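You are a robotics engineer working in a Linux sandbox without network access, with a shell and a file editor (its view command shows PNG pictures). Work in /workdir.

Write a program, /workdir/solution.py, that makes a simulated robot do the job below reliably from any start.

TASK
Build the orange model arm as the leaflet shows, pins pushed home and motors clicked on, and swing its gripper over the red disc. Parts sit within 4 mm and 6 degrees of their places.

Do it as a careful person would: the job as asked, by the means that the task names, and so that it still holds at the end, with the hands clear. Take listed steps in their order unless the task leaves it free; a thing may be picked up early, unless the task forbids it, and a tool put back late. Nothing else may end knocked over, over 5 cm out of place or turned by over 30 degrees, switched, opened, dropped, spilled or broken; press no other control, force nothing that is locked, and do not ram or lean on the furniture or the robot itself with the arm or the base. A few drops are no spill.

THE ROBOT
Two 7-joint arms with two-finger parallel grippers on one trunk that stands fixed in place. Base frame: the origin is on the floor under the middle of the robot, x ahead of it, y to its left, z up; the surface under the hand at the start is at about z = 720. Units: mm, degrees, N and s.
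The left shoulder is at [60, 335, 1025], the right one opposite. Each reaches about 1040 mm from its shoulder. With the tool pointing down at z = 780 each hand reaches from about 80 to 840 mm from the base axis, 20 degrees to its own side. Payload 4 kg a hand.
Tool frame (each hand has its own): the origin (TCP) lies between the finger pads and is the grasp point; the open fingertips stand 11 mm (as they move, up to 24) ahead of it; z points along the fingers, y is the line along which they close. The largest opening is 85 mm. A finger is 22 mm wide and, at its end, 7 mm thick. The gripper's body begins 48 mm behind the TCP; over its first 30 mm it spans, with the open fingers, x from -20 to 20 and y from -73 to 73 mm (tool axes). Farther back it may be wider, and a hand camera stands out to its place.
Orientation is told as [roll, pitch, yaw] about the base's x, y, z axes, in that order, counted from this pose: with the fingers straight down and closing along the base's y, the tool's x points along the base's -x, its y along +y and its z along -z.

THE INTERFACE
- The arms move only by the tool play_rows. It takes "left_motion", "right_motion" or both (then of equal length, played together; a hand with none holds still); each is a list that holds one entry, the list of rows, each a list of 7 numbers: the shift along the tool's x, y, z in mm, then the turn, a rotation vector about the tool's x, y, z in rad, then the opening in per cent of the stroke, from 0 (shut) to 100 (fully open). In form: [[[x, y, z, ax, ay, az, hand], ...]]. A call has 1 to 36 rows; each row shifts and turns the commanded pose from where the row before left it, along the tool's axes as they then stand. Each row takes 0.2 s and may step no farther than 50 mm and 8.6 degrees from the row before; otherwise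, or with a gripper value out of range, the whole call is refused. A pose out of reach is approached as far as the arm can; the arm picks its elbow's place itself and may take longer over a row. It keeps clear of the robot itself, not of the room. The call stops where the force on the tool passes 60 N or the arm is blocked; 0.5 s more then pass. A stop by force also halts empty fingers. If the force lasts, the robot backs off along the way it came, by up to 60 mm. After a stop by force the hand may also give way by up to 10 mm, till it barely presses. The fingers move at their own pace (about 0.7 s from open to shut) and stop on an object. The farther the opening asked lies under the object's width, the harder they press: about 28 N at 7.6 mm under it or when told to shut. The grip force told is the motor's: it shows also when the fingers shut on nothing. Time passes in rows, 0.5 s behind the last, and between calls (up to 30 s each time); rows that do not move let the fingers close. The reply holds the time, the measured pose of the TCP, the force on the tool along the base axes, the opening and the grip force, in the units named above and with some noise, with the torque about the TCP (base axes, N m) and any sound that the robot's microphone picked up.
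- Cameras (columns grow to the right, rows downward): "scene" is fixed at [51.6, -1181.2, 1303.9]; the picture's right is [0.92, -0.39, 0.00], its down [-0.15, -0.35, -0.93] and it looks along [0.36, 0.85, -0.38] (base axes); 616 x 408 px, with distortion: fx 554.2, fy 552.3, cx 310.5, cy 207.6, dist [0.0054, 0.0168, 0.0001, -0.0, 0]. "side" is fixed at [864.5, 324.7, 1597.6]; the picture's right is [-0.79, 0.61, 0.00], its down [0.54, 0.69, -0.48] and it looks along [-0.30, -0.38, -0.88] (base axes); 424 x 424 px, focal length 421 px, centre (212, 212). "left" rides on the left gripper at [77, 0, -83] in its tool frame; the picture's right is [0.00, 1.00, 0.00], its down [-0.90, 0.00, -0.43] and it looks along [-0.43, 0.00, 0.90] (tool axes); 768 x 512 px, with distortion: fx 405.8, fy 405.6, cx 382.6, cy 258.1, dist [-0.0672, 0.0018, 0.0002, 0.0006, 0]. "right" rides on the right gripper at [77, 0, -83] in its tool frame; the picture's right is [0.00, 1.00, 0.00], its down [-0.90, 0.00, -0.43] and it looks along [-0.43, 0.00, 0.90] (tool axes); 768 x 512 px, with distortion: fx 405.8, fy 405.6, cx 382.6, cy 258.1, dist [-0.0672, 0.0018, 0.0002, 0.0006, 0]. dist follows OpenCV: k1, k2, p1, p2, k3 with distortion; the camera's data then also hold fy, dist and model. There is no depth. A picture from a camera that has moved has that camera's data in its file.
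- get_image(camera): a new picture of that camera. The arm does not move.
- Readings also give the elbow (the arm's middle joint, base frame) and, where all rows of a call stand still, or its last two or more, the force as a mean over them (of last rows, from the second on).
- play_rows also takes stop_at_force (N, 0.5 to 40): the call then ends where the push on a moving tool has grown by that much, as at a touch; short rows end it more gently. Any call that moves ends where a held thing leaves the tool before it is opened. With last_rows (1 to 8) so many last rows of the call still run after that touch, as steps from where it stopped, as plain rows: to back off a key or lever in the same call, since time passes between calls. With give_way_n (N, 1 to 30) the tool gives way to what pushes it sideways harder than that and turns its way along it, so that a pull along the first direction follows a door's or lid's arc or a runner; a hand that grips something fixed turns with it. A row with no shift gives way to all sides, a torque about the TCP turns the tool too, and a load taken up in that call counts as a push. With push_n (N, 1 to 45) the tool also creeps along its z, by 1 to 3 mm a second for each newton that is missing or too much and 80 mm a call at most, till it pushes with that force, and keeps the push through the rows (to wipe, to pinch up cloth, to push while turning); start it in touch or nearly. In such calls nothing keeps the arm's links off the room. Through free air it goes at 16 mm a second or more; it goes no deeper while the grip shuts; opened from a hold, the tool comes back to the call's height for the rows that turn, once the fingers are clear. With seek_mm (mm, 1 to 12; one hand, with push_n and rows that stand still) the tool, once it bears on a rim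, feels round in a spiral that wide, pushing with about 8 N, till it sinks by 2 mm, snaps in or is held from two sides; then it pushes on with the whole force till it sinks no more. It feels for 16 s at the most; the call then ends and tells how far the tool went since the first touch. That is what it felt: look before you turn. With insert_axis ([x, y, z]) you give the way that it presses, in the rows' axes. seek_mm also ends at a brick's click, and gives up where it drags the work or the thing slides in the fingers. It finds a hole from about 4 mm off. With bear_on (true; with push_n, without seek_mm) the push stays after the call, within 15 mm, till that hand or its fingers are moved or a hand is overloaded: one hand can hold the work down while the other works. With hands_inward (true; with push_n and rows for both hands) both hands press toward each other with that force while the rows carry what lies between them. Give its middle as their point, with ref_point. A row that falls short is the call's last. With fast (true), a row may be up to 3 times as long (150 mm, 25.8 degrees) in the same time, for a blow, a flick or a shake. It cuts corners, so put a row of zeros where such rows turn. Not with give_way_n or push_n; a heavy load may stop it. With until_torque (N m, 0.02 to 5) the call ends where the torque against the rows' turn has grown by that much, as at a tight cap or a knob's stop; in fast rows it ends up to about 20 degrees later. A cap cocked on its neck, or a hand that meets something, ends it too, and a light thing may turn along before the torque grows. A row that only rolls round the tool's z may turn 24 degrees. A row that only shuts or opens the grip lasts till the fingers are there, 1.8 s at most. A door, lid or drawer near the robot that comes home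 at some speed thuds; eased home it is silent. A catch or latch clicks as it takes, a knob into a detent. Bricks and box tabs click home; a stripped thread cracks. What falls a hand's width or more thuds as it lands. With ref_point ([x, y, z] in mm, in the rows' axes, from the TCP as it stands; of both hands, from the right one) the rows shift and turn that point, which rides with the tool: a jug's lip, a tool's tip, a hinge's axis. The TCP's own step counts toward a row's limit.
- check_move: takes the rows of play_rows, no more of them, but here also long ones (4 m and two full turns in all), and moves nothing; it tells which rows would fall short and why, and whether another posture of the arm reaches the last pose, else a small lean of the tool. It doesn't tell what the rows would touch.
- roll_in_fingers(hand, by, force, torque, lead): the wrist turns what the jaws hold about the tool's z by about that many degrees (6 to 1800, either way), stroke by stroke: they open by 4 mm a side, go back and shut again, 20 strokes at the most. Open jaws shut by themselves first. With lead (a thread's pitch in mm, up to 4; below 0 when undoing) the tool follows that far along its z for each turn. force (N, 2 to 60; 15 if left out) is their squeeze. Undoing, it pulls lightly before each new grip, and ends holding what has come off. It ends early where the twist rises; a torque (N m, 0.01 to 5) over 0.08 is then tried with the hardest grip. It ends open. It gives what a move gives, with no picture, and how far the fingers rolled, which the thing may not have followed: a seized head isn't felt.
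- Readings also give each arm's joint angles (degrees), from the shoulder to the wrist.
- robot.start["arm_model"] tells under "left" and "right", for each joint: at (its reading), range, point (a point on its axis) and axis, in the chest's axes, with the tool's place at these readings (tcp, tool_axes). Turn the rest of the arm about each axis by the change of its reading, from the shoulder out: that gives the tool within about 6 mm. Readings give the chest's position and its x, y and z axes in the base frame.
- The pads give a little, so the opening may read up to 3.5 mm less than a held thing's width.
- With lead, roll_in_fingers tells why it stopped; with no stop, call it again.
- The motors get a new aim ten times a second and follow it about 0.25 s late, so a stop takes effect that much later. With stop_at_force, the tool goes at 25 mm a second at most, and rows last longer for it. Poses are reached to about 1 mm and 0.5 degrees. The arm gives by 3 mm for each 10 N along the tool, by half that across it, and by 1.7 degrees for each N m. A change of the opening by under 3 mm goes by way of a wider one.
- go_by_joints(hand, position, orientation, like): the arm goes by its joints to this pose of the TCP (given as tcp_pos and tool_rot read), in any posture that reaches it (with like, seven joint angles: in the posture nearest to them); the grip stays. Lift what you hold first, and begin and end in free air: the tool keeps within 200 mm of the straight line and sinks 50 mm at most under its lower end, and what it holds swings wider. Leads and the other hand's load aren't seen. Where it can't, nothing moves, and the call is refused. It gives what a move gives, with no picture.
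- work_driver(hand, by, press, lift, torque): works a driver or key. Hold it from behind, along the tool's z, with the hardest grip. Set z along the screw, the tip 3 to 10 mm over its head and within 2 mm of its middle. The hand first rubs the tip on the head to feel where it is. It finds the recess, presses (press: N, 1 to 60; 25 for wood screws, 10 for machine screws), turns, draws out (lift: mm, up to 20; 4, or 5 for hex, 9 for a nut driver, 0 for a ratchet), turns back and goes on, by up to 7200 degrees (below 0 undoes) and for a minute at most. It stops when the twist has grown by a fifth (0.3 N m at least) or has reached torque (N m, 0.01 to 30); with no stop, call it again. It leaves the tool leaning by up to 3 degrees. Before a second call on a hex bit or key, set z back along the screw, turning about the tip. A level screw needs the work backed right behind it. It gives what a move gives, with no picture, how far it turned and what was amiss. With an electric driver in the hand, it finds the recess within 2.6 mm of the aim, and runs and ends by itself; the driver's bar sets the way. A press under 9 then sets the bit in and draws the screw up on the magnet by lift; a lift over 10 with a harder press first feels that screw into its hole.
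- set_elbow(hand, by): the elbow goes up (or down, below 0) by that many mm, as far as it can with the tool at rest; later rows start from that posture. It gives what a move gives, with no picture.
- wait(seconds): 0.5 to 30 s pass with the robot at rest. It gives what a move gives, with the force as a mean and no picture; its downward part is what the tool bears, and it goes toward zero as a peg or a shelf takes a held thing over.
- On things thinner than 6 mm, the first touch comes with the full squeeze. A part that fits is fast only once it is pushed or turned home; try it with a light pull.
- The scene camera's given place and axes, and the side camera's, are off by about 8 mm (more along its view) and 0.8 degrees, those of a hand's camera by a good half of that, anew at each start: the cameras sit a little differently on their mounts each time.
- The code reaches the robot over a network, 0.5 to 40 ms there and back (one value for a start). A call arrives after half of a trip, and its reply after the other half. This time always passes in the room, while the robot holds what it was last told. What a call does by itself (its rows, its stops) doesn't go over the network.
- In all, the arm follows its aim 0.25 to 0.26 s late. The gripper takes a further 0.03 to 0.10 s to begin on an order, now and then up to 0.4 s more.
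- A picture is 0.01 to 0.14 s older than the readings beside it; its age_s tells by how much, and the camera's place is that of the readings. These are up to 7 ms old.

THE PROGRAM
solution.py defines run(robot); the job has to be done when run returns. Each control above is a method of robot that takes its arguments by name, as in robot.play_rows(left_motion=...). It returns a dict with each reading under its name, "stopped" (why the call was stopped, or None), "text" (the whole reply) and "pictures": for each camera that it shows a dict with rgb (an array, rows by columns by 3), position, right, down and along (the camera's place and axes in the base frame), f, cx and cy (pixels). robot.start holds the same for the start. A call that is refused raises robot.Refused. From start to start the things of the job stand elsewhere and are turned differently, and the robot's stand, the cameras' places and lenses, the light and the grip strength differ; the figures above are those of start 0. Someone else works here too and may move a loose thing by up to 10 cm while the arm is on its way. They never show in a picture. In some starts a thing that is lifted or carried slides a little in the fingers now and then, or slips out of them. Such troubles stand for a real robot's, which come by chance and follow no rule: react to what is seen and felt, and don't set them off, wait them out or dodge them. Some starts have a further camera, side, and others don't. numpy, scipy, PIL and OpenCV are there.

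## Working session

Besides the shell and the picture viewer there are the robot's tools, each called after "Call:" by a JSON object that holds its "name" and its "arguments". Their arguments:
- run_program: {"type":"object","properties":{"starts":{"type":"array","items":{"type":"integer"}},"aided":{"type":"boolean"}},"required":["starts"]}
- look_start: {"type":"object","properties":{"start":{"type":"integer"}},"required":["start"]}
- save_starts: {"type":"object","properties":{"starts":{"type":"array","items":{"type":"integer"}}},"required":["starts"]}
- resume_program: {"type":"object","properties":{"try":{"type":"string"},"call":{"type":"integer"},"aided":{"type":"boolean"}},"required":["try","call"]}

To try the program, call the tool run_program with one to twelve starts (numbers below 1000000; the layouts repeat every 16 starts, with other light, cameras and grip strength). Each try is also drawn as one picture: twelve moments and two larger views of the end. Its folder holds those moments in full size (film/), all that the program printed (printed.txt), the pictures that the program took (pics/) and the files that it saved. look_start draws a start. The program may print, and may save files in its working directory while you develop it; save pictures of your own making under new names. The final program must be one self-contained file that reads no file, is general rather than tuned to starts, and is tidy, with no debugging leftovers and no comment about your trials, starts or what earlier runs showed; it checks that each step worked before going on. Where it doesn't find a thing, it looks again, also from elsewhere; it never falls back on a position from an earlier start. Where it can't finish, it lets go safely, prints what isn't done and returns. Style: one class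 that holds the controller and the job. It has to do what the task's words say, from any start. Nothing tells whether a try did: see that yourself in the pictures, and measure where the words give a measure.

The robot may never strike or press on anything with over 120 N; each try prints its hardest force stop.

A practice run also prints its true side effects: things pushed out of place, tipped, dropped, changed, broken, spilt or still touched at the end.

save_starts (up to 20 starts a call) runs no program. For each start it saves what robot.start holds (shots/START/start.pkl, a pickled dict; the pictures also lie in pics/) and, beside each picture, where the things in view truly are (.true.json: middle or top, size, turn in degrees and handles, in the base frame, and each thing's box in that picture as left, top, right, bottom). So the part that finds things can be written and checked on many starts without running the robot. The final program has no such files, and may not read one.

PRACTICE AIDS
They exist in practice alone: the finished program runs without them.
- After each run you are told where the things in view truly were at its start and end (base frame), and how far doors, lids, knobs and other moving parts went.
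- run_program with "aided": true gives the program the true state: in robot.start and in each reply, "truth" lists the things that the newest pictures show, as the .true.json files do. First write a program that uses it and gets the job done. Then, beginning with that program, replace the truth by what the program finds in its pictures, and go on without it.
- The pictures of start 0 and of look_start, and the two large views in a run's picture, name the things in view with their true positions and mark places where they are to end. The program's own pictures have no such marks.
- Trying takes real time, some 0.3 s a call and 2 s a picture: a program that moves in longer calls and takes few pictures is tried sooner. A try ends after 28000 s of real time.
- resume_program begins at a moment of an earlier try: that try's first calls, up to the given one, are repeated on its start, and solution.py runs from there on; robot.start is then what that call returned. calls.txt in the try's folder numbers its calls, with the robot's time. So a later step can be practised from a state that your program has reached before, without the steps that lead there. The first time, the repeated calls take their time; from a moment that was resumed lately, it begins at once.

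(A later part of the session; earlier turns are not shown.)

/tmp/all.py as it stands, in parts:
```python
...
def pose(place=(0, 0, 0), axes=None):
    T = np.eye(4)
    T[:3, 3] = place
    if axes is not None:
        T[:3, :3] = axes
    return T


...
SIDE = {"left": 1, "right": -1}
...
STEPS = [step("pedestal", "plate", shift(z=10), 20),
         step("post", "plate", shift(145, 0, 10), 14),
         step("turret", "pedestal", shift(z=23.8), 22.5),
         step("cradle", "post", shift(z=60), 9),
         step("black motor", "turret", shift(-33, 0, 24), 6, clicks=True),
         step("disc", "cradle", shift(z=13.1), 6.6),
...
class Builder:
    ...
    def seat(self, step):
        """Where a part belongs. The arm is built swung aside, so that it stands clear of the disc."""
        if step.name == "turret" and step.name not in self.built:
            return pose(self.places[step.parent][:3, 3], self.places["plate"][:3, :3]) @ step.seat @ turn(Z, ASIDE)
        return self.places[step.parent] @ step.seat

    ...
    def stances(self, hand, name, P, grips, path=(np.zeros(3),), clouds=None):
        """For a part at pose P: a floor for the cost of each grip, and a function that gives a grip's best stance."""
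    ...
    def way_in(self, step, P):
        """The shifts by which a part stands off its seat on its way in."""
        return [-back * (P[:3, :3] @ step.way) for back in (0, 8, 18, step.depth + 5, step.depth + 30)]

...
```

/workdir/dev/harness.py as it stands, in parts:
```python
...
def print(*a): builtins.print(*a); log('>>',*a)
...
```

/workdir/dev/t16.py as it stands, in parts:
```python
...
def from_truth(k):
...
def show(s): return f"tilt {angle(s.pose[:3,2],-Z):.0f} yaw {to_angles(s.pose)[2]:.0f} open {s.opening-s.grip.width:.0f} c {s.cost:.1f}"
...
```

```bash
cd /workdir; cat > dev/t17.py <<'E'
__name__='x'
exec(open('dev/t16.py').read())
k=int(sys.argv[1]); b=from_truth(k)
for st in STEPS:
    P=b.seat(st); path=b.way_in(st,P)
    if st.name in sys.argv[2:]:
        G=b.kit[st.name].grips; print(st.name,len(G),b.places[st.name][:3,3])
        S={(h,w):b.stances(h,st.name,Q,G,pp) for h in SIDE for w,Q,pp in(('pick',b.places[st.name],[np.zeros(3)]),('put',P,path))}
        for g,gr in enumerate(G):
            r=[S[key][1](g) for key in S]
            if any(r): print(g,gr.pose[:3,3].round(),gr.width,'z',gr.pose[:3,2].round(2),'x',gr.pose[:3,0].round(1),[show(x) if x else '-' for x in r])
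    b.places[st.name]=P; b.built.append(st.name)
E
python3 dev/t17.py 0 'shoulder pin' 'elbow pin' | cut -c1-220 | awk 'NR%2==1' | head -90
```

```text
shoulder pin 209 [658.  215.  735.8]
48 [  0.   0. -31.] 22 z [0. 0. 1.] x [1. 0. 0.] ['-', '-', '-', 'tilt 90 yaw 0 open 20 c 8.2']
50 [ -5.   0. -30.] 22 z [0.26 0.   0.97] x [ 1.   0.  -0.3] ['-', '-', '-', 'tilt 75 yaw -25 open 20 c 7.7']
52 [ -9.   0. -28.] 22 z [0.5  0.   0.87] x [ 0.9  0.  -0.5] ['-', 'tilt 61 yaw -49 open 20 c 6.3', '-', 'tilt 60 yaw -25 open 20 c 6.9']
64 [-16.   0.  -3.] 22 z [ 0.87  0.   -0.5 ] x [-0.5  0.  -0.9] ['tilt 5 yaw 0 open 20 c 2.5', '-', '-', '-']
82 [18.  0. -7.] 22 z [-0.97  0.   -0.26] x [-0.3  0.   1. ] ['tilt 10 yaw 180 open 20 c 2.6', '-', '-', '-']
94 [  5.   0. -30.] 22 z [-0.26  0.    0.97] x [1.  0.  0.3] ['-', '-', '-', 'tilt 75 yaw 155 open 20 c 7.7']
96 [  0.   0. -34.] 22 z [0. 0. 1.] x [1. 0. 0.] ['-', '-', '-', 'tilt 90 yaw 0 open 20 c 7.7']
98 [ -5.   0. -33.] 22 z [0.26 0.   0.97] x [ 1.   0.  -0.3] ['-', 'tilt 77 yaw -87 open 20 c 8.0', '-', 'tilt 75 yaw -25 open 20 c 6.7']
100 [ -9.   0. -31.] 22 z [0.5  0.   0.87] x [ 0.9  0.  -0.5] ['-', 'tilt 61 yaw -49 open 20 c 5.3', '-', 'tilt 61 yaw -49 open 20 c 5.8']
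102 [-13.   0. -28.] 22 z [0.71 0.   0.71] x [ 0.7  0.  -0.7] ['-', 'tilt 45 yaw -25 open 20 c 4.2', '-', 'tilt 45 yaw -25 open 20 c 5.1']
104 [-16.   0. -25.] 22 z [0.87 0.   0.5 ] x [ 0.5  0.  -0.9] ['-', 'tilt 33 yaw -17 open 20 c 3.6', '-', 'tilt 33 yaw -33 open 20 c 4.2']
106 [-18.   0. -20.] 22 z [0.97 0.   0.26] x [ 0.3  0.  -1. ] ['-', 'tilt 33 yaw -17 open 20 c 3.4', '-', 'tilt 21 yaw -29 open 20 c 3.4']
110 [-18.   0. -10.] 22 z [ 0.97  0.   -0.26] x [-0.3  0.  -1. ] ['tilt 10 yaw 0 open 13 c 2.6', '-', '-', '-']
128 [16.  0. -5.] 22 z [-0.87  0.   -0.5 ] x [-0.5  0.   0.9] ['tilt 5 yaw 180 open 13 c 2.5', '-', '-', '-']
134 [ 18.   0. -20.] 22 z [-0.97  0.    0.26] x [0.3 0.  1. ] ['-', 'tilt 33 yaw 163 open 20 c 3.4', '-', 'tilt 21 yaw 151 open 20 c 3.4']
136 [ 16.   0. -25.] 22 z [-0.87  0.    0.5 ] x [0.5 0.  0.9] ['-', 'tilt 33 yaw 163 open 20 c 3.6', '-', 'tilt 33 yaw 147 open 20 c 4.2']
138 [ 13.   0. -28.] 22 z [-0.71  0.    0.71] x [0.7 0.  0.7] ['-', 'tilt 45 yaw 155 open 20 c 4.2', '-', 'tilt 45 yaw 155 open 20 c 5.1']
140 [ 10.   0. -31.] 22 z [-0.5   0.    0.87] x [0.9 0.  0.5] ['-', 'tilt 61 yaw 131 open 20 c 5.3', '-', 'tilt 60 yaw 155 open 20 c 5.9']
142 [  5.   0. -33.] 22 z [-0.26  0.    0.97] x [1.  0.  0.3] ['-', 'tilt 77 yaw 93 open 20 c 8.0', '-', 'tilt 75 yaw 155 open 20 c 6.7']
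144 [  0.   0. -37.] 22 z [0. 0. 1.] x [1. 0. 0.] ['-', '-', '-', 'tilt 90 yaw 0 open 20 c 7.7']
146 [ -5.   0. -36.] 22 z [0.26 0.   0.97] x [ 1.   0.  -0.3] ['-', 'tilt 77 yaw -87 open 20 c 7.0', '-', 'tilt 75 yaw -25 open 20 c 6.6']
148 [ -9.   0. -34.] 22 z [0.5  0.   0.87] x [ 0.9  0.  -0.5] ['-', 'tilt 61 yaw -49 open 20 c 4.5', '-', 'tilt 61 yaw -49 open 20 c 4.9']
150 [-13.   0. -31.] 22 z [0.71 0.   0.71] x [ 0.7  0.  -0.7] ['-', 'tilt 45 yaw -25 open 20 c 3.2', '-', 'tilt 45 yaw -25 open 20 c 4.1']
152 [-16.   0. -28.] 22 z [0.87 0.   0.5 ] x [ 0.5  0.  -0.9] ['-', 'tilt 33 yaw -17 open 20 c 2.6', '-', 'tilt 33 yaw -33 open 20 c 3.2']
154 [-18.   0. -23.] 22 z [0.97 0.   0.26] x [ 0.3  0.  -1. ] ['-', 'tilt 21 yaw -29 open 20 c 2.3', '-', 'tilt 21 yaw -29 open 20 c 2.2']
182 [ 18.   0. -23.] 22 z [-0.97  0.    0.26] x [0.3 0.  1. ] ['-', 'tilt 21 yaw 151 open 20 c 2.3', '-', 'tilt 21 yaw 151 open 20 c 2.2']
184 [ 16.   0. -28.] 22 z [-0.87  0.    0.5 ] x [0.5 0.  0.9] ['-', 'tilt 33 yaw 163 open 20 c 2.6', '-', 'tilt 33 yaw 147 open 20 c 3.2']
186 [ 13.   0. -31.] 22 z [-0.71  0.    0.71] x [0.7 0.  0.7] ['-', 'tilt 45 yaw 155 open 20 c 3.2', '-', 'tilt 45 yaw 155 open 20 c 4.1']
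188 [ 10.   0. -34.] 22 z [-0.5   0.    0.87] x [0.9 0.  0.5] ['-', 'tilt 61 yaw 131 open 20 c 4.5', '-', 'tilt 60 yaw 155 open 20 c 4.9']
190 [  5.   0. -36.] 22 z [-0.26  0.    0.97] x [1.  0.  0.3] ['-', 'tilt 77 yaw 93 open 20 c 7.0', '-', 'tilt 75 yaw 155 open 20 c 6.6']
elbow pin 209 [658.  145.  735.8]
48 [  0.   0. -31.] 22 z [0. 0. 1.] x [1. 0. 0.] ['-', '-', '-', 'tilt 90 yaw 65 open 20 c 8.2']
50 [ -5.   0. -30.] 22 z [0.26 0.   0.97] x [ 1.   0.  -0.3] ['-', 'tilt 86 yaw -99 open 20 c 8.9', '-', 'tilt 76 yaw -69 open 20 c 7.8']
52 [ -9.   0. -28.] 22 z [0.5  0.   0.87] x [ 0.9  0.  -0.5] ['-', 'tilt 64 yaw -66 open 20 c 6.6', '-', 'tilt 61 yaw -49 open 20 c 6.9']
64 [-16.   0.  -3.] 22 z [ 0.87  0.   -0.5 ] x [-0.5  0.  -0.9] ['tilt 5 yaw 0 open 13 c 2.5', '-', '-', '-']
82 [18.  0. -7.] 22 z [-0.97  0.   -0.26] x [-0.3  0.   1. ] ['tilt 10 yaw 180 open 13 c 2.7', '-', 'tilt 10 yaw 180 open 13 c 6.1', '-']
94 [  5.   0. -30.] 22 z [-0.26  0.    0.97] x [1.  0.  0.3] ['-', 'tilt 86 yaw 81 open 20 c 8.9', '-', 'tilt 75 yaw 155 open 20 c 7.8']
96 [  0.   0. -34.] 22 z [0. 0. 1.] x [1. 0. 0.] ['-', '-', '-', 'tilt 90 yaw 65 open 20 c 7.8']
98 [ -5.   0. -33.] 22 z [0.26 0.   0.97] x [ 1.   0.  -0.3] ['-', 'tilt 86 yaw -99 open 20 c 7.9', '-', 'tilt 75 yaw -25 open 20 c 6.6']
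100 [ -9.   0. -31.] 22 z [0.5  0.   0.87] x [ 0.9  0.  -0.5] ['-', 'tilt 64 yaw -66 open 20 c 5.6', '-', 'tilt 60 yaw -25 open 20 c 5.9']
102 [-13.   0. -28.] 22 z [0.71 0.   0.71] x [ 0.7  0.  -0.7] ['-', 'tilt 45 yaw -25 open 20 c 4.2', '-', 'tilt 47 yaw -40 open 20 c 5.1']
104 [-16.   0. -25.] 22 z [0.87 0.   0.5 ] x [ 0.5  0.  -0.9] ['-', 'tilt 30 yaw -25 open 20 c 3.5', '-', 'tilt 30 yaw -25 open 20 c 4.2']
107 [-16.   0. -19.] 22 z [0.97 0.   0.26] x [ 0.3  0.  -1. ] ['-', 'tilt 15 yaw -25 open 20 c 3.2', '-', 'tilt 21 yaw -29 open 20 c 3.6']
109 [-16.   0. -15.] 22 z [1. 0. 0.] x [ 0.  0. -1.] ['-', 'tilt 0 yaw -25 open 20 c 2.9', '-', 'tilt 0 yaw -25 open 20 c 3.1']
112 [-16.   0.  -6.] 22 z [ 0.87  0.   -0.5 ] x [-0.5  0.  -0.9] ['tilt 5 yaw 0 open 13 c 2.5', '-', '-', '-']
130 [ 18.   0. -10.] 22 z [-0.97  0.   -0.26] x [-0.3  0.   1. ] ['tilt 10 yaw 180 open 13 c 2.6', '-', 'tilt 10 yaw 180 open 13 c 5.7', '-']
133 [ 16.   0. -15.] 22 z [-1.  0. -0.] x [-0.  0.  1.] ['-', 'tilt 0 yaw 155 open 20 c 2.9', '-', 'tilt 0 yaw 155 open 20 c 3.1']
135 [ 16.   0. -19.] 22 z [-0.97  0.    0.26] x [0.3 0.  1. ] ['-', 'tilt 21 yaw 159 open 20 c 3.2', '-', 'tilt 21 yaw 151 open 20 c 3.6']
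138 [ 13.   0. -28.] 22 z [-0.71  0.    0.71] x [0.7 0.  0.7] ['-', 'tilt 45 yaw 155 open 20 c 4.2', '-', 'tilt 47 yaw 140 open 20 c 5.1']
140 [ 10.   0. -31.] 22 z [-0.5   0.    0.87] x [0.9 0.  0.5] ['-', 'tilt 64 yaw 114 open 20 c 5.6', '-', 'tilt 60 yaw 155 open 20 c 5.9']
142 [  5.   0. -33.] 22 z [-0.26  0.    0.97] x [1.  0.  0.3] ['-', 'tilt 86 yaw 81 open 20 c 7.9', '-', 'tilt 75 yaw 155 open 20 c 6.6']
144 [  0.   0. -37.] 22 z [0. 0. 1.] x [1. 0. 0.] ['-', '-', '-', 'tilt 90 yaw 65 open 20 c 7.8']
146 [ -5.   0. -36.] 22 z [0.26 0.   0.97] x [ 1.   0.  -0.3] ['-', 'tilt 90 yaw -100 open 20 c 7.4', '-', 'tilt 76 yaw -69 open 20 c 5.7']
148 [ -9.   0. -34.] 22 z [0.5  0.   0.87] x [ 0.9  0.  -0.5] ['-', 'tilt 64 yaw -66 open 20 c 4.7', '-', 'tilt 61 yaw -49 open 20 c 4.9']
150 [-13.   0. -31.] 22 z [0.71 0.   0.71] x [ 0.7  0.  -0.7] ['-', 'tilt 45 yaw -25 open 20 c 3.2', '-', 'tilt 47 yaw -40 open 20 c 4.1']
152 [-16.   0. -28.] 22 z [0.87 0.   0.5 ] x [ 0.5  0.  -0.9] ['-', 'tilt 33 yaw -17 open 20 c 2.6', '-', 'tilt 33 yaw -33 open 20 c 3.2']
154 [-18.   0. -23.] 22 z [0.97 0.   0.26] x [ 0.3  0.  -1. ] ['-', 'tilt 15 yaw -25 open 20 c 1.9', '-', 'tilt 21 yaw -29 open 20 c 2.3']
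156 [-19.   0. -18.] 22 z [1. 0. 0.] x [ 0.  0. -1.] ['-', 'tilt 0 yaw -25 open 20 c 2.1', '-', 'tilt 0 yaw -25 open 20 c 2.3']
180 [ 19.   0. -18.] 22 z [-1.  0. -0.] x [-0.  0.  1.] ['-', 'tilt 0 yaw 155 open 20 c 2.1', '-', 'tilt 0 yaw 155 open 20 c 2.3']
182 [ 18.   0. -23.] 22 z [-0.97  0.    0.26] x [0.3 0.  1. ] ['-', 'tilt 21 yaw 159 open 20 c 1.8', '-', 'tilt 21 yaw 151 open 20 c 2.3']
184 [ 16.   0. -28.] 22 z [-0.87  0.    0.5 ] x [0.5 0.  0.9] ['-', 'tilt 33 yaw 163 open 20 c 2.6', '-', 'tilt 33 yaw 147 open 20 c 3.2']
186 [ 13.   0. -31.] 22 z [-0.71  0.    0.71] x [0.7 0.  0.7] ['-', 'tilt 45 yaw 155 open 20 c 3.2', '-', 'tilt 47 yaw 140 open 20 c 4.1']
188 [ 10.   0. -34.] 22 z [-0.5   0.    0.87] x [0.9 0.  0.5] ['-', 'tilt 64 yaw 114 open 20 c 4.7', '-', 'tilt 61 yaw 131 open 20 c 4.9']
190 [  5.   0. -36.] 22 z [-0.26  0.    0.97] x [1.  0.  0.3] ['-', 'tilt 90 yaw 80 open 20 c 7.4', '-', 'tilt 75 yaw 155 open 20 c 5.8']/workdir/dev/t17.py:11: UserWarning: Gimbal lock detected. Setting third angle to zero since it is not possible to uniquely determine all angles.
  if any(r): print(g,gr.pose[:3,3].round(),gr.width,'z',gr.pose[:3,2].round(2),'x',gr.pose[:3,0].round(1),[show(x) if x else '-' for x in r])
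```

```bash
cd /workdir && ls && wc -l src/*.py
```

```text
dev
pics
runs
shots
solution.py
src
start0
v
  249 src/a_geometry.py
   67 src/b_arm.py
  138 src/c_vision.py
  118 src/d_parts.py
   99 src/e_kit.py
  193 src/f_search.py
  214 src/g_builder.py
  217 src/h_seeing.py
  146 src/i_planning.py
  194 src/j_handling.py
   24 src/k_job.py
 1659 total
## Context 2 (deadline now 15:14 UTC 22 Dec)
Hands may interleave (gap 4 mm) w/o refusal -> hand-over is the universal regrasp. Robot swivel goes to 75+ for sideways tools. Dither useless; use feedback steps.
Light varies: start 5 right cam overexposed; disc top washed out by glare at ~25 deg. Table z 720 in all starts.
src/: a_geometry b_arm c_vision d_parts e_search f_kit g_builder ; dev/base.py loads them for offline tests.
```

```bash
cd /workdir && cat src/a_*.py src/b_*.py
```

```text
import functools
import itertools
from types import SimpleNamespace

import cv2
import numpy as np
from scipy.spatial import ConvexHull
from scipy.spatial.transform import Rotation

X, Y, Z = np.eye(3)


# ---------------------------------------------------------------- rigid poses (4 x 4, mm)

def unit(v):
    v = np.asarray(v, float)
    return v / np.maximum(np.linalg.norm(v, axis=-1, keepdims=True), 1e-12)


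def pose(place=(0, 0, 0), axes=None):
    T = np.eye(4)
    T[:3, 3] = place
    if axes is not None:
        T[:3, :3] = axes
    return T


def shift(x=0.0, y=0.0, z=0.0):
    return pose((x, y, z))


def turn(axis, degrees):
    return pose(axes=Rotation.from_rotvec(unit(axis) * np.radians(degrees)).as_matrix())


def inverse(T):
    return pose(-T[:3, :3].T @ T[:3, 3], T[:3, :3].T)


def apply(T, points):
    return np.asarray(points, float) @ T[:3, :3].T + T[:3, 3]


def from_step(step):
    """The pose of a shift (mm) and a rotation vector (rad)."""
    return pose(step[:3], Rotation.from_rotvec(step[3:6]).as_matrix())


def to_step(T):
    return np.r_[T[:3, 3], Rotation.from_matrix(T[:3, :3]).as_rotvec()]


def apart(A, B):
    """Distance (mm) and angle (degrees) between two poses."""
    step = to_step(inverse(A) @ B)
    return np.linalg.norm(step[:3]), np.degrees(np.linalg.norm(step[3:]))


def angle(a, b):
    return np.degrees(np.arccos(np.clip(np.sum(unit(a) * unit(b), -1), -1, 1)))


def aligned(a, b):
    """The least rotation that takes direction a to direction b."""
    axis = np.cross(a, b)
    if np.linalg.norm(axis) < 1e-9:
        axis = np.cross(a, X if abs(unit(a)[0]) < 0.9 else Y)
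    return turn(axis, angle(a, b))


def heading(v):
    return np.degrees(np.arctan2(v[1], v[0]))


# ---------------------------------------------------------------- shapes made of convex solids

def extent(points):
    middle = (points.min(0) + points.max(0)) / 2
    return dict(points=points, middle=middle, reach=points.max(0) - middle,
                radius=np.linalg.norm(points - middle, axis=1).max())


def solid(points, paint, creased=True):
    """A convex solid: its face planes and its edges with the normals on either side."""
    points = np.asarray(points, float)
    hull = ConvexHull(points)
    normals = hull.equations[:, :3]
    face, corner = np.nonzero(hull.neighbors > np.arange(len(normals))[:, None])
    other = hull.neighbors[face, corner]
    bend = np.sum(normals[face] * normals[other], 1)
    keep = (bend < 0.99999) & (creased | (bend > 0.5))
    face, corner, other, bend = face[keep], corner[keep], other[keep], bend[keep]
    ends = [points[hull.simplices[face, (corner + k) % 3]] for k in (1, 2)]
    crease = np.select([bend < 0.5, bend < 0.75], [1.0, 0.25]) * creased
    planes = hull.equations[np.unique(hull.equations.round(4), axis=0, return_index=True)[1]]
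    return SimpleNamespace(planes=planes, faces=points[hull.simplices], paint=paint, crease=crease,
                           edges=np.stack(ends + [normals[face], normals[other]], 1), **extent(points[hull.vertices]))


def block(xs, ys, zs, paint, bevel=0.0):
    corners = np.array(list(itertools.product(xs, ys, zs)), float)
    if bevel:
        out = np.sign(corners - corners.mean(0))
        ball = unit([v for v in itertools.product((0, 1), repeat=3) if any(v)])
        corners = (corners[:, None] + bevel * out[:, None] * (ball - 1)).reshape(-1, 3)
    return solid(corners, paint)


def circle(radius, z=0.0, at=(0, 0)):
    a = np.linspace(0, 2 * np.pi, 32 if radius > 13 else 20 if radius > 4.5 else 12, endpoint=False)
    radius = radius * 2 / (1 + np.cos(a[1] / 2))
    return np.c_[at[0] + radius * np.cos(a), at[1] + radius * np.sin(a), np.full(len(a), float(z))]


def drum(radius, zs, paint, top=0.0, foot=0.0, at=(0, 0)):
    """An upright cylinder whose upper and lower rims may be rounded."""
    rim = circle(radius)
    rings = []
    for z, bevel, way in ((zs[0], foot, 1), (zs[1], top, -1)):
        for a in np.radians([0, 45, 90] if bevel else [0]):
            rings.append(rim * (1 - bevel * (1 - np.cos(a)) / radius) + (*at, z + way * bevel * (1 - np.sin(a))))
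    return solid(np.vstack(rings), paint)


def slab(profile, ys, paint):
    """A profile in x and z, drawn out along y."""
    return solid([(x, y, z) for x, z in profile for y in ys], paint)


def arched(xs, zs, top, foot=0.0):
    """A rectangular profile with rounded upper and lower corners."""
    return [(x - sx * r * (1 - np.cos(a)), z - sz * r * (1 - np.sin(a)))
            for x, sx in zip(xs, (-1, 1)) for z, sz, r in zip(zs, (-1, 1), (foot, top))
            for a in np.linspace(0, np.pi / 2, 5 if r else 1)]


def mark(loop, normal):
    """A closed line on a face: the rim of a hole, a screw head, a change of colour."""
    loop = np.asarray(loop, float)
    normals = np.tile(normal, (len(loop), 1))
    return np.stack([loop, np.roll(loop, -1, 0), normals, normals], 1)


def window(xs, ys, z, way=1):
    return mark([(xs[0], ys[0], z), (xs[1], ys[0], z), (xs[1], ys[1], z), (xs[0], ys[1], z)], way * Z)


def bore(radius, x, z, half_width):
    """Both rims of a hole along y."""
    return np.vstack([mark(circle(radius, y, (x, z))[:, [0, 2, 1]], np.sign(y) * Y)
                      for y in (-half_width, half_width)])


def shape(solids, marks=()):
    edges = [s.edges for s in solids] + list(marks)
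    owner = np.concatenate([np.full(len(e), k if k < len(solids) else -1) for k, e in enumerate(edges)])
    crease = np.concatenate([s.crease for s in solids] + [np.ones(len(m)) for m in marks])
    return SimpleNamespace(solids=solids, edges=np.vstack(edges), owner=owner, crease=crease,
                           **extent(np.vstack([s.points for s in solids])))


def hidden(form, points, eye, owner=None, margin=-0.1):
    """Which points the shape, grown by the margin, hides from the eye."""
    covered = np.zeros(len(points), bool)
    lengths = np.linalg.norm(eye - points, axis=1)
    rays = (points - eye) / lengths[:, None]

    def passes(body):
        offset = body.middle - eye
        along = rays @ offset
        nearest = np.minimum(np.maximum(along, 0), lengths)
        return offset @ offset - nearest * (2 * along - nearest) < (body.radius + 2 * abs(margin)) ** 2

    for k, s in enumerate(form.solids if passes(form).any() else ()):
        near = ~covered & passes(s)
        if owner is not None:
            near &= owner != k
        if near.any():
            slope = s.planes[:, :3] @ rays[near].T + 1e-9
            t = (margin - s.planes @ np.r_[eye, 1])[:, None] / slope
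            enter = np.maximum(np.where(slope < 0, t, 0).max(0), 0)
            covered[near] = enter < np.minimum(np.where(slope > 0, t, np.inf).min(0), lengths[near])
    return covered


def outline(form, eye, spacing):
    """Evenly spaced points on the edges of a shape that are seen from the eye."""
    a, b, n1, n2 = form.edges.transpose(1, 0, 2)
    sight = eye - (a + b) / 2
    front1, front2 = np.sum(n1 * sight, 1) > 0, np.sum(n2 * sight, 1) > 0
    rim = front1 != front2
    sight = unit(sight)
    grazing = np.clip(np.minimum(np.sum(n1 * sight, 1), np.sum(n2 * sight, 1)) * 5 - 0.5, 0, 1)
    weight = np.where(rim, 1.0, form.crease * grazing)
    seen = np.nonzero(weight > 0)[0]
    lengths = np.linalg.norm(np.cross(b[seen] - a[seen], sight[seen]), axis=1) + 1e-9
    ends = np.cumsum(lengths)
    stations = np.arange(spacing / 2, ends[-1], spacing)
    k = np.searchsorted(ends, stations)
    edge = seen[k]
    points = b[edge] + ((ends[k] - stations) / lengths[k])[:, None] * (a[edge] - b[edge])
    shown = ~hidden(form, points, eye, form.owner[edge])
    edge = edge[shown]
    return SimpleNamespace(points=points[shown], along=unit(b[edge] - a[edge]), outward=n1[edge] + n2[edge],
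                           rim=rim[edge], weight=weight[edge], owner=form.owner[edge])


def skin(form, spacing):
    """Points spread over the surface of a shape, with the paint at each."""
    spots, paints = [], []
    for s in form.solids:
        points = [s.points]
        for corners in s.faces:
            sides = np.linalg.norm(np.roll(corners, 1, 0) - np.roll(corners, 2, 0), axis=1)
            apex, left, right = np.roll(corners, -sides.argmin(), 0)
            base = np.linspace(left, right, int(1.5 * sides.min() / spacing) + 2)
            points.append(np.linspace(apex, base, int(1.5 * sides.max() / spacing) + 2).reshape(-1, 3))
        points = np.vstack(points)
        spots.append(points[np.unique(np.round(points / spacing) @ (1, 1e3, 1e6), return_index=True)[1]])
        paints += [s.paint] * len(spots[-1])
    return np.vstack(spots), np.array(paints)


def gap(form, T, points, limit):
    """The least distance, up to the limit, from a shape at pose T to any of the points."""
    def around(body, columns):
        near = abs(columns - body.middle[:, None]) < body.reach[:, None] + max(limit, 0)
        return columns[:, near[0] & near[1] & near[2]]

    columns = around(form, T[:3, :3].T @ points.T - (T[:3, 3] @ T[:3, :3])[:, None])
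    for s in form.solids if columns.size else ():
        near = around(s, columns)
        if near.size:
            limit = min(limit, (s.planes[:, :3] @ near + s.planes[:, 3:]).max(0).min())
    return limit


def least_gap(form, T, clouds, limit):
    """The same, to several clouds of points."""
    beyond = abs(apply(inverse(T), [cloud.middle for cloud in clouds] or np.zeros((0, 3))) - form.middle) - form.reach
    for cloud, away in zip(clouds, np.linalg.norm(np.maximum(beyond, 0), axis=1)):
        if away < cloud.radius + limit:
            limit = gap(form, T, cloud.points, limit)
    return limit


def placed(body, T):
    """The points on a body at pose T, with a ball around them."""
    return SimpleNamespace(points=apply(T, body.cloud), middle=apply(T, body.form.middle), radius=body.form.radius)


# ---------------------------------------------------------------- the robot's arms

DOWN = np.diag([-1.0, 1.0, -1.0])
SIDE = {"left": 1, "right": -1}
CAMERA = pose((77, 0, -83), np.array([Y, unit((-0.903, 0, -0.43)), unit((-0.43, 0, 0.903))]).T)
SWIVELS = np.radians(np.arange(-30, 101, 10))
USUAL = 5


def from_angles(place, angles):
    return pose(place, Rotation.from_euler("xyz", angles, degrees=True).as_matrix() @ DOWN)


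def to_angles(T):
    return Rotation.from_matrix(T[:3, :3] @ DOWN).as_euler("xyz", degrees=True)


def measure_arm(start, hand):
    """Shoulder, link lengths and joint ranges of an arm."""
    model = start["arm_model"][hand]
    point = np.array(model["point"])
    return SimpleNamespace(side=SIDE[hand], limits=np.array(model["range"]),
                           shoulder=np.array(start["chest position"]) + point[1] @ np.array(start["chest axes"]),
                           upper=np.linalg.norm(point[3] - point[1]), fore=np.linalg.norm(point[5] - point[3]),
                           hand=np.linalg.norm(model["tcp"] - point[5]))


def postures(arm, poses):
    """For each tool pose and each swivel of the elbow: joint angles, elbow, and degrees left to the nearest limit."""
    poses = np.reshape(poses, (-1, 1, 4, 4))
    mirror = np.array([1, arm.side, 1])
    tool_x, tool_z = poses[..., :3, 0] * mirror, poses[..., :3, 2] * mirror
    wrist = (poses[..., :3, 3] - arm.shoulder) * mirror - arm.hand * tool_z
    span = np.linalg.norm(wrist, axis=-1, keepdims=True)
    ahead = wrist / span
    out = unit(np.cross(Z, ahead))
    along = np.minimum((span ** 2 + arm.upper ** 2 - arm.fore ** 2) / (2 * span), arm.upper - 1e-3)
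    elbow = along * ahead + np.sqrt(np.maximum(arm.upper ** 2 - along ** 2, 0)) * (
        np.cos(SWIVELS)[:, None] * np.cross(ahead, out) + np.sin(SWIVELS)[:, None] * out)
    link, across, angles = Z, Y, []
    for following in (unit(elbow), unit(wrist - elbow), tool_z):
        hinge = unit(np.cross(link, following))
        angles.append(np.arctan2(np.sum(np.cross(across, hinge) * link, -1), np.sum(across * hinge, -1)))
        angles.append(np.arccos(np.clip(np.sum(link * following, -1), -1, 1)))
        link, across = following, hinge
    hinge = np.cross(tool_x, tool_z)
    angles.append(np.arctan2(np.sum(np.cross(across, hinge) * link, -1), np.sum(across * hinge, -1)))
    joints = np.degrees(np.stack(angles, -1)) * (-1, 1, 1, 1, 1, 1, 1)
    room = np.minimum(joints - arm.limits[:, 0], arm.limits[:, 1] - joints).min(-1)
    room = np.minimum(room, (arm.upper + arm.fore - 6 - span[..., 0]) / 2)
    room = np.minimum(room, np.minimum(joints[..., 5], joints[..., 1] + 8) - 6)
    return SimpleNamespace(joints=joints, elbow=elbow * mirror + arm.shoulder, room=room)


def between(A, B, count, long_way=False):
    """Poses from A (left out) to B: the tool's axis tips the short way while the tool rolls about it."""
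    tip = to_step(aligned(A[:3, 2], B[:3, 2]))
    roll = to_step(inverse(from_step(tip) @ pose(axes=A[:3, :3])) @ pose(axes=B[:3, :3]))[5]
    roll -= 2 * np.pi * np.sign(roll) * long_way
    parts = np.arange(1, count + 1)[:, None] / count
    poses = np.tile(np.eye(4), (count, 1, 1))
    poses[:, :3, :3] = (Rotation.from_rotvec(parts * tip[3:]).as_matrix() @ A[:3, :3]
                        @ Rotation.from_rotvec(parts * roll * Z).as_matrix())
    poses[:, :3, 3] = A[:3, 3] + parts * (B[:3, 3] - A[:3, 3])
    return poses
```

```bash
cd /workdir && cat src/d_*.py src/e_*.py
```

```text
# ---------------------------------------------------------------- the shapes of the kit and of the hand

def plate_shape():
    screws = [mark(circle(3.8, 10.5, (x, y)), Z) for x in (-45, 185) for y in (-50, 50)]
    return shape([block((-55, 195), (-60, 60), (0, 10), "navy", 1.2), drum(10, (10, 30), "steel", 2.8),
                  drum(6, (10, 24), "steel", 2.3, at=(145, 0))], screws)


def stand_shape():
    rails = [block((x - 1.5, x + 1.5), (102, 131), (14, 19), "steel") for x in (8, 22, 78, 92)]
    return shape([block((-22, 22), (-18, 18), (0, 24), "steel"), block((77, 113), (-17, 17), (0, 68), "steel"),
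                  block((22, 77), (-12, 12), (0, 3.5), "steel"), block((42.5, 57.5), (12, 102), (0, 3.5), "steel"),
                  block((3, 97), (102, 131), (0, 14), "steel")] + rails,
                 [window((-11, 11), (-8, 8), 24), window((84, 106), (-10, 10), 68)])


def leaflet_shape():
    return shape([slab([(0, 5), (1.8, 4), (150.3, 261.2), (148.5, 262.2)], (-210, 210), "white"),
                  block((0, 193), (-210, 210), (0, 2), "white")])


def turret_shape():
    return shape([drum(29, (0, 24), "orange", 0.5), slab(arched((-15, 23), (24, 56), 5.2), (-16, 16), "orange"),
                  block((-46, -24), (-14, 14), (12, 24), "orange", 1.7), drum(4.8, (24, 30), "steel", 1, at=(-33, 0))],
                 [window((-6.6, 14.6), (-7.5, 7.5), 56), bore(5, 4, 43, 16), mark(circle(9), -Z)])


def lower_arm_shape():
    ball = 3.2 * unit([v for v in itertools.product((-1, 0, 1), repeat=3) if any(v)])

    def piece(*stations):
        core = np.array([(x + dx, y, z) for x, z in stations for dx in (-13, 13) for y in (-10.6, 10.6)])
        return solid((core[:, None] + ball).reshape(-1, 3), "orange", False)

    solids, holes = [piece((7, -23.7), (-7, 23.7))], []
    for s in (1, -1):
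        solids += [piece((7 * s, -23.7 * s), (7 * s, -34.4 * s)),
                   block((7 * s - 10.2, 7 * s + 10.2), (-6.5, 6.5), sorted((-36 * s, -63.5 * s)), "orange", 1)]
        holes.append(bore(5, 7 * s, -50.5 * s, 6.5))
    return shape(solids, holes)


def forearm_shape():
    pegs = [drum(3, (25.5, 33), "steel", 1, at=(x, 0)) for x in (40, 118)]
    return shape([slab(arched((-20, 20), (0, 36), 6.9, 3.4), (-15.9, 15.9), "orange"),
                  block((-58, -18), (-14.3, 14.3), (0.5, 16.6), "steel", 2.4),
                  block((17, 141), (-12.2, 12.2), (6, 25.6), "orange", 2.2),
                  block((138.4, 171.8), (-15.9, 15.9), (0.3, 26), "orange"), drum(4.8, (36, 44.5), "steel", 1)] + pegs,
                 [window((144.4, 165.8), (-9.7, 9.7), 26), bore(4.9, 0, 13.3, 15.9)])


def gripper_shape():
    claws = [slab([(2.1 * s, 0), (4.8 * s, 0), (8.9 * s, 22.4), (2.1 * s, 22.4)], (-4.8, 4.8), "black") for s in (-1, 1)]
    return shape([block((-14, 14), (-13, 13), (63, 80), "white", 1.5),
                  block((-10, 10), (-9, 9), (22.4, 64), "white", 1.2)] + claws)


def conduit_shape():
    bend = np.linspace(0, np.pi, 11)
    path = np.r_[[[39, 0, 12.5]], np.c_[39 * np.cos(bend), 0 * bend, 20.2 + 20.4 * np.sin(bend)], [[-39, 0, 12.5]]]
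    rings = [apply(pose(p) @ aligned(Z, t), circle(5.4)) for p, t in zip(path, unit(np.gradient(path, axis=0)))]
    return shape([drum(8.8, (0, 12.5), "black", 0.5, at=(x, 0)) for x in (-39, 39)]
                 + [solid(np.vstack(pair), "black", False) for pair in zip(rings, rings[1:])])


def motor_shape(paint):
    return shape([drum(11.9, (11.2, 30.1), paint, 2.2), drum(11.9, (0, 11.2), "steel", 0.5)])


def pedestal_shape():
    return shape([drum(28.9, (0, 23.7), "black", 0.5), drum(8, (23.7, 46.3), "steel", 3)], [mark(circle(11), -Z)])


def post_shape():
    return shape([drum(15, (0, 15.8), "steel", 0.5), drum(9, (15.8, 60), "steel", 0.5), drum(5, (60, 69), "steel", 1.7)])


def cradle_shape():
    return shape([drum(22.8, (0, 19.7), "steel", 0.5)], [mark(circle(17.5, 19.7), Z), mark(circle(6), -Z)])


def disc_shape():
    return shape([drum(29, (6.6, 18.5), "red", 0.4, 0.4), drum(16, (0, 6.6), "red")])


def pin_shape():
    return shape([drum(10.9, (-16.8, 0), "black", 1, 1.9), drum(4, (0, 31.4), "steel", 2.2)])


def fingertip(opening):
    """How far the fingertips stand ahead of the TCP."""
    return min(24.0, np.sqrt(57.15 ** 2 - (opening / 2 - 4.9) ** 2) - 32)


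@functools.lru_cache(maxsize=None)
def hand_shape(opening):
    """Fingers, links, body, camera and wrist in the tool's axes, at a whole number of mm of opening."""
    half, tip = opening / 2, fingertip(opening)
    knuckle = np.interp(opening, (0, 28, 85), (62, 68, 72)), np.interp(opening, (0, 28, 85), (-62, -68, -88))
    links = [(11, [(half, tip), (half + 7, tip), (half + 7, tip - 38), (half, tip - 38)]),
             (9, [(half + 6, tip - 2), (half + 13.5, tip - 7), (half + 14, tip - 40), (half + 6, tip - 40)]),
             (19.5, [(half + 1, tip - 43), (half + 4, tip - 37), (half + 11, tip - 37), (half + 14, tip - 43),
                     (20, -82), (6, -72)]),
             (13.5, [(half + 8, tip - 41), (half + 27, tip - 41), (half + 31, tip - 47), (knuckle[0], knuckle[1]),
                     (knuckle[0] - 5, knuckle[1] - 8), (30, -92)])]
    fingers = [solid([(x, s * y, z) for y, z in profile for x in (-width, width)], "black")
               for width, profile in links for s in (-1, 1)]
    return shape(fingers + [block((-20, 20), (-42, 42), (-101, -48), "black"), drum(46, (-350, -135), "white"),
                            drum(38, (-135, -98), "black"), block((-54, -28), (-17, 17), (-120, -82), "black"),
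                            block((30, 99), (-15, 15), (-120, -84), "black"),
                            block((35, 80), (-45, 45), (-170, -135), "white")])


@functools.lru_cache(maxsize=None)
def hand_body(opening):
    return SimpleNamespace(form=hand_shape(opening), cloud=skin(hand_shape(opening), 4)[0])


# ---------------------------------------------------------------- the kit: how each part rests and is held

PAINTS = dict(orange=0, red=1, blue=2, navy=2, black=3, steel=4, white=4)
SINGLE = np.eye(4)[None]
ROUND = np.array([turn(Z, a) for a in range(0, 360, 15)])


def halves(axis):
    return np.array([np.eye(4), turn(axis, 180)])


def list_grips(form, cloud, pinches, is_round):
    """Every way to hold a part: the tool's pose in the part's axes, the width, and how poor a hold it is."""
    grips = []
    for spot, closing, width, bites, cost in pinches:
        for roll, degrees in itertools.product((0,) if is_round else (0, 180), range(0, 360, 15)):
            facing = pose(spot) @ aligned(Y, closing) @ turn(Y, degrees) @ turn(Z, roll)
            for bite in bites:
                T = facing @ shift(z=bite - fingertip(width))
                if gap(hand_shape(round(width + 4)), T, cloud, 2) > 1.2:
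                    grips.append(SimpleNamespace(pose=T, width=width, cost=cost + (max(bites) - bite) / 6))
    return grips


def part(form, paint, twins=SINGLE, downs=(-Z,), pinches=(), spacing=2.5):
    """A thing with its main paint and the turns that leave it unchanged.

    downs: the sides on which it can lie, the usual one first.
    pinches: spot, closing axis, width, how far the fingertips may reach past the spot, and how poor a hold that is.
    """
    cloud, paints = skin(form, spacing)
    return SimpleNamespace(form=form, paint=PAINTS[paint], twins=twins, is_round=twins is ROUND, cloud=cloud,
                           paints=np.array([PAINTS[p] for p in paints]), drawn=set(),
                           templates=[np.zeros((len(SIGHTS), *size), kind) for size, kind in (
                               ((40, 3), np.float32), ((40, 3), np.float32), ((12, 3), np.float32), ((12,), np.int32))],
                           rests=[shift(z=(form.points @ down).max()) @ aligned(down, -Z) for down in unit(downs)],
                           grips=list_grips(form, cloud, pinches, twins is ROUND))


def make_kit():
    slant = (0.96, 0, 0.28)
    motor = [((0, 0, 19), Y, 24, (6, 10, 14), 0), ((0, 0, 11), Y, 24, (6, 9), 1)]
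    pin = part(pin_shape(), "black", ROUND, [(0.975, 0, 0.22), X, -Z],
               [((0, 0, z), Y, 22, (5, 7.5), cost) for z, cost in ((-8, 0), (-12, 0.3), (-15, 1), (-18, 2))]
               + [((0, 0, 20), Y, 8, (3,), 3)])
    return {
        "plate": part(plate_shape(), "navy", spacing=4),
        "stand": part(stand_shape(), "steel"),
        "leaflet": part(leaflet_shape(), "white", spacing=10),
        "forearm": part(forearm_shape(), "orange", SINGLE, [-Z, Y, -Y, (0.05, 0.54, 0.84), (0.05, -0.54, 0.84)], [
            ((0, 0, 20), Y, 32, (8, 14), 0), ((35, 0, 16), Y, 24.4, (6, 10), 0.7), ((80, 0, 16), Y, 24.4, (6, 10), 2),
            ((80, 0, 16), Z, 19.6, (6, 12), 3), ((-40, 0, 9), Y, 28.6, (5,), 3)]),
        "lower arm": part(lower_arm_shape(), "orange", halves(Y), [-Y, Y, (0.97, 0, 0.23), -Z], [
            ((-7, 0, 30), X, 32.4, (6, 9), 0.5), ((-6, 0, 26), Y, 27.6, (8, 14), 0), ((-7, 0, 52), Y, 13, (8, 12), 1),
            ((-7, 0, 52), X, 20.4, (4, 10), 1.5), ((0, 0, 0), slant, 31.1, (4, 9), 0),
            ((-3, 0, 10), slant, 31.1, (4, 9), 0), ((0, 0, 0), Y, 27.6, (6, 11), 0)]),
        "turret": part(turret_shape(), "orange", SINGLE,
                       [-Z, (0, 0.93, 0.37), (0, -0.93, 0.37), (0.98, 0, 0.22), (-0.7, 0, 0.72), Z], [
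            ((4, 0, 42), Y, 32, (7, 13), 0), ((4, 0, 42), X, 38, (7, 13), 0.3), ((0, 0, 14), Y, 58, (5, 9), 1),
            ((0, 0, 14), (1, 1, 0), 58, (5, 9), 1), ((0, 0, 14), (1, -1, 0), 58, (5, 9), 1)]),
        "disc": part(disc_shape(), "red", ROUND, [-Z, Z, X], [((0, 0, 12.5), Y, 58, (5, 8), 0)]),
        "blue motor": part(motor_shape("blue"), "blue", ROUND, [-Z, X, Z], motor),
        "pedestal": part(pedestal_shape(), "black", ROUND, [-Z, X, (0.71, 0, 0.7)],
                         [((0, 0, 13), Y, 58, (5, 9), 0), ((0, 0, 35), Y, 16, (5, 9), 1.5)]),
        "conduit": part(conduit_shape(), "black", halves(Z), [-Z, (0, -0.99, 0.12)], [
            ((0, 0, 40.6), Y, 10.8, (7, 13), 0), ((39, 0, 7), Y, 17.6, (4,), 2.5), ((0, 0, 40.6), Z, 10.8, (2.5,), 3)]),
        "shoulder pin": pin,
        "elbow pin": pin,
        "black motor": part(motor_shape("black"), "black", ROUND, [-Z, X, Z], motor),
        "gripper": part(gripper_shape(), "white", halves(Z), [-Z, (0, -1, -0.1), (-1, 0, -0.1), Z], [
            ((0, 0, 72), X, 28, (4, 6.5), 0), ((0, 0, 72), Y, 26, (4, 6.5), 0), ((0, 0, 76), X, 28, (4, 6.5), 0.7),
            ((0, 0, 76), Y, 26, (4, 6.5), 0.7), ((0, 0, 42), X, 20, (5, 9), 1), ((0, 0, 42), Y, 18, (5, 9), 1)]),
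        "cradle": part(cradle_shape(), "steel", ROUND, [-Z, Z, X], [((0, 0, 11), Y, 45.6, (4, 7), 0)]),
        "post": part(post_shape(), "steel", ROUND, [-Z, (0.99, 0, 0.14)], [
            ((0, 0, 45), Y, 18, (6, 12), 0), ((0, 0, 30), Y, 18, (6, 10), 0.5), ((0, 0, 8), Y, 30, (4, 9), 2)])}


def step(name, parent, seat, depth, way=-Z, clicks=False):
    """A step of the leaflet: the part's seat on its parent, how deep it goes and which way (in its own axes)."""
    return SimpleNamespace(name=name, parent=parent, seat=seat, depth=depth, way=way, clicks=clicks)


STEPS = [step("pedestal", "plate", shift(z=10), 20),
         step("post", "plate", shift(145, 0, 10), 14),
         step("turret", "pedestal", shift(z=23.8), 22.5),
         step("cradle", "post", shift(z=60), 9),
         step("black motor", "turret", shift(-33, 0, 24), 6, clicks=True),
         step("disc", "cradle", shift(z=13.1), 6.6),
         step("lower arm", "turret", shift(-3, 0, 93.6), 26),
         step("shoulder pin", "turret", shift(4, -16, 43) @ turn(X, -90), 31.4, Z, clicks=True),
         step("forearm", "lower arm", shift(-7, 0, 37.6), 26),
         step("blue motor", "forearm", shift(z=36), 8.5, clicks=True),
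         step("elbow pin", "forearm", shift(0, -15.9, 13.3) @ turn(X, -90), 31.4, Z, clicks=True),
         step("conduit", "forearm", shift(79, 0, 25.6), 7.4),
         step("gripper", "forearm", shift(155.1, 0, -37), 63)]
STEP = {each.name: each for each in STEPS}
RACK = [shift(x, 98, 15.8) @ turn(X, -65) for x in (15, 85)]
```

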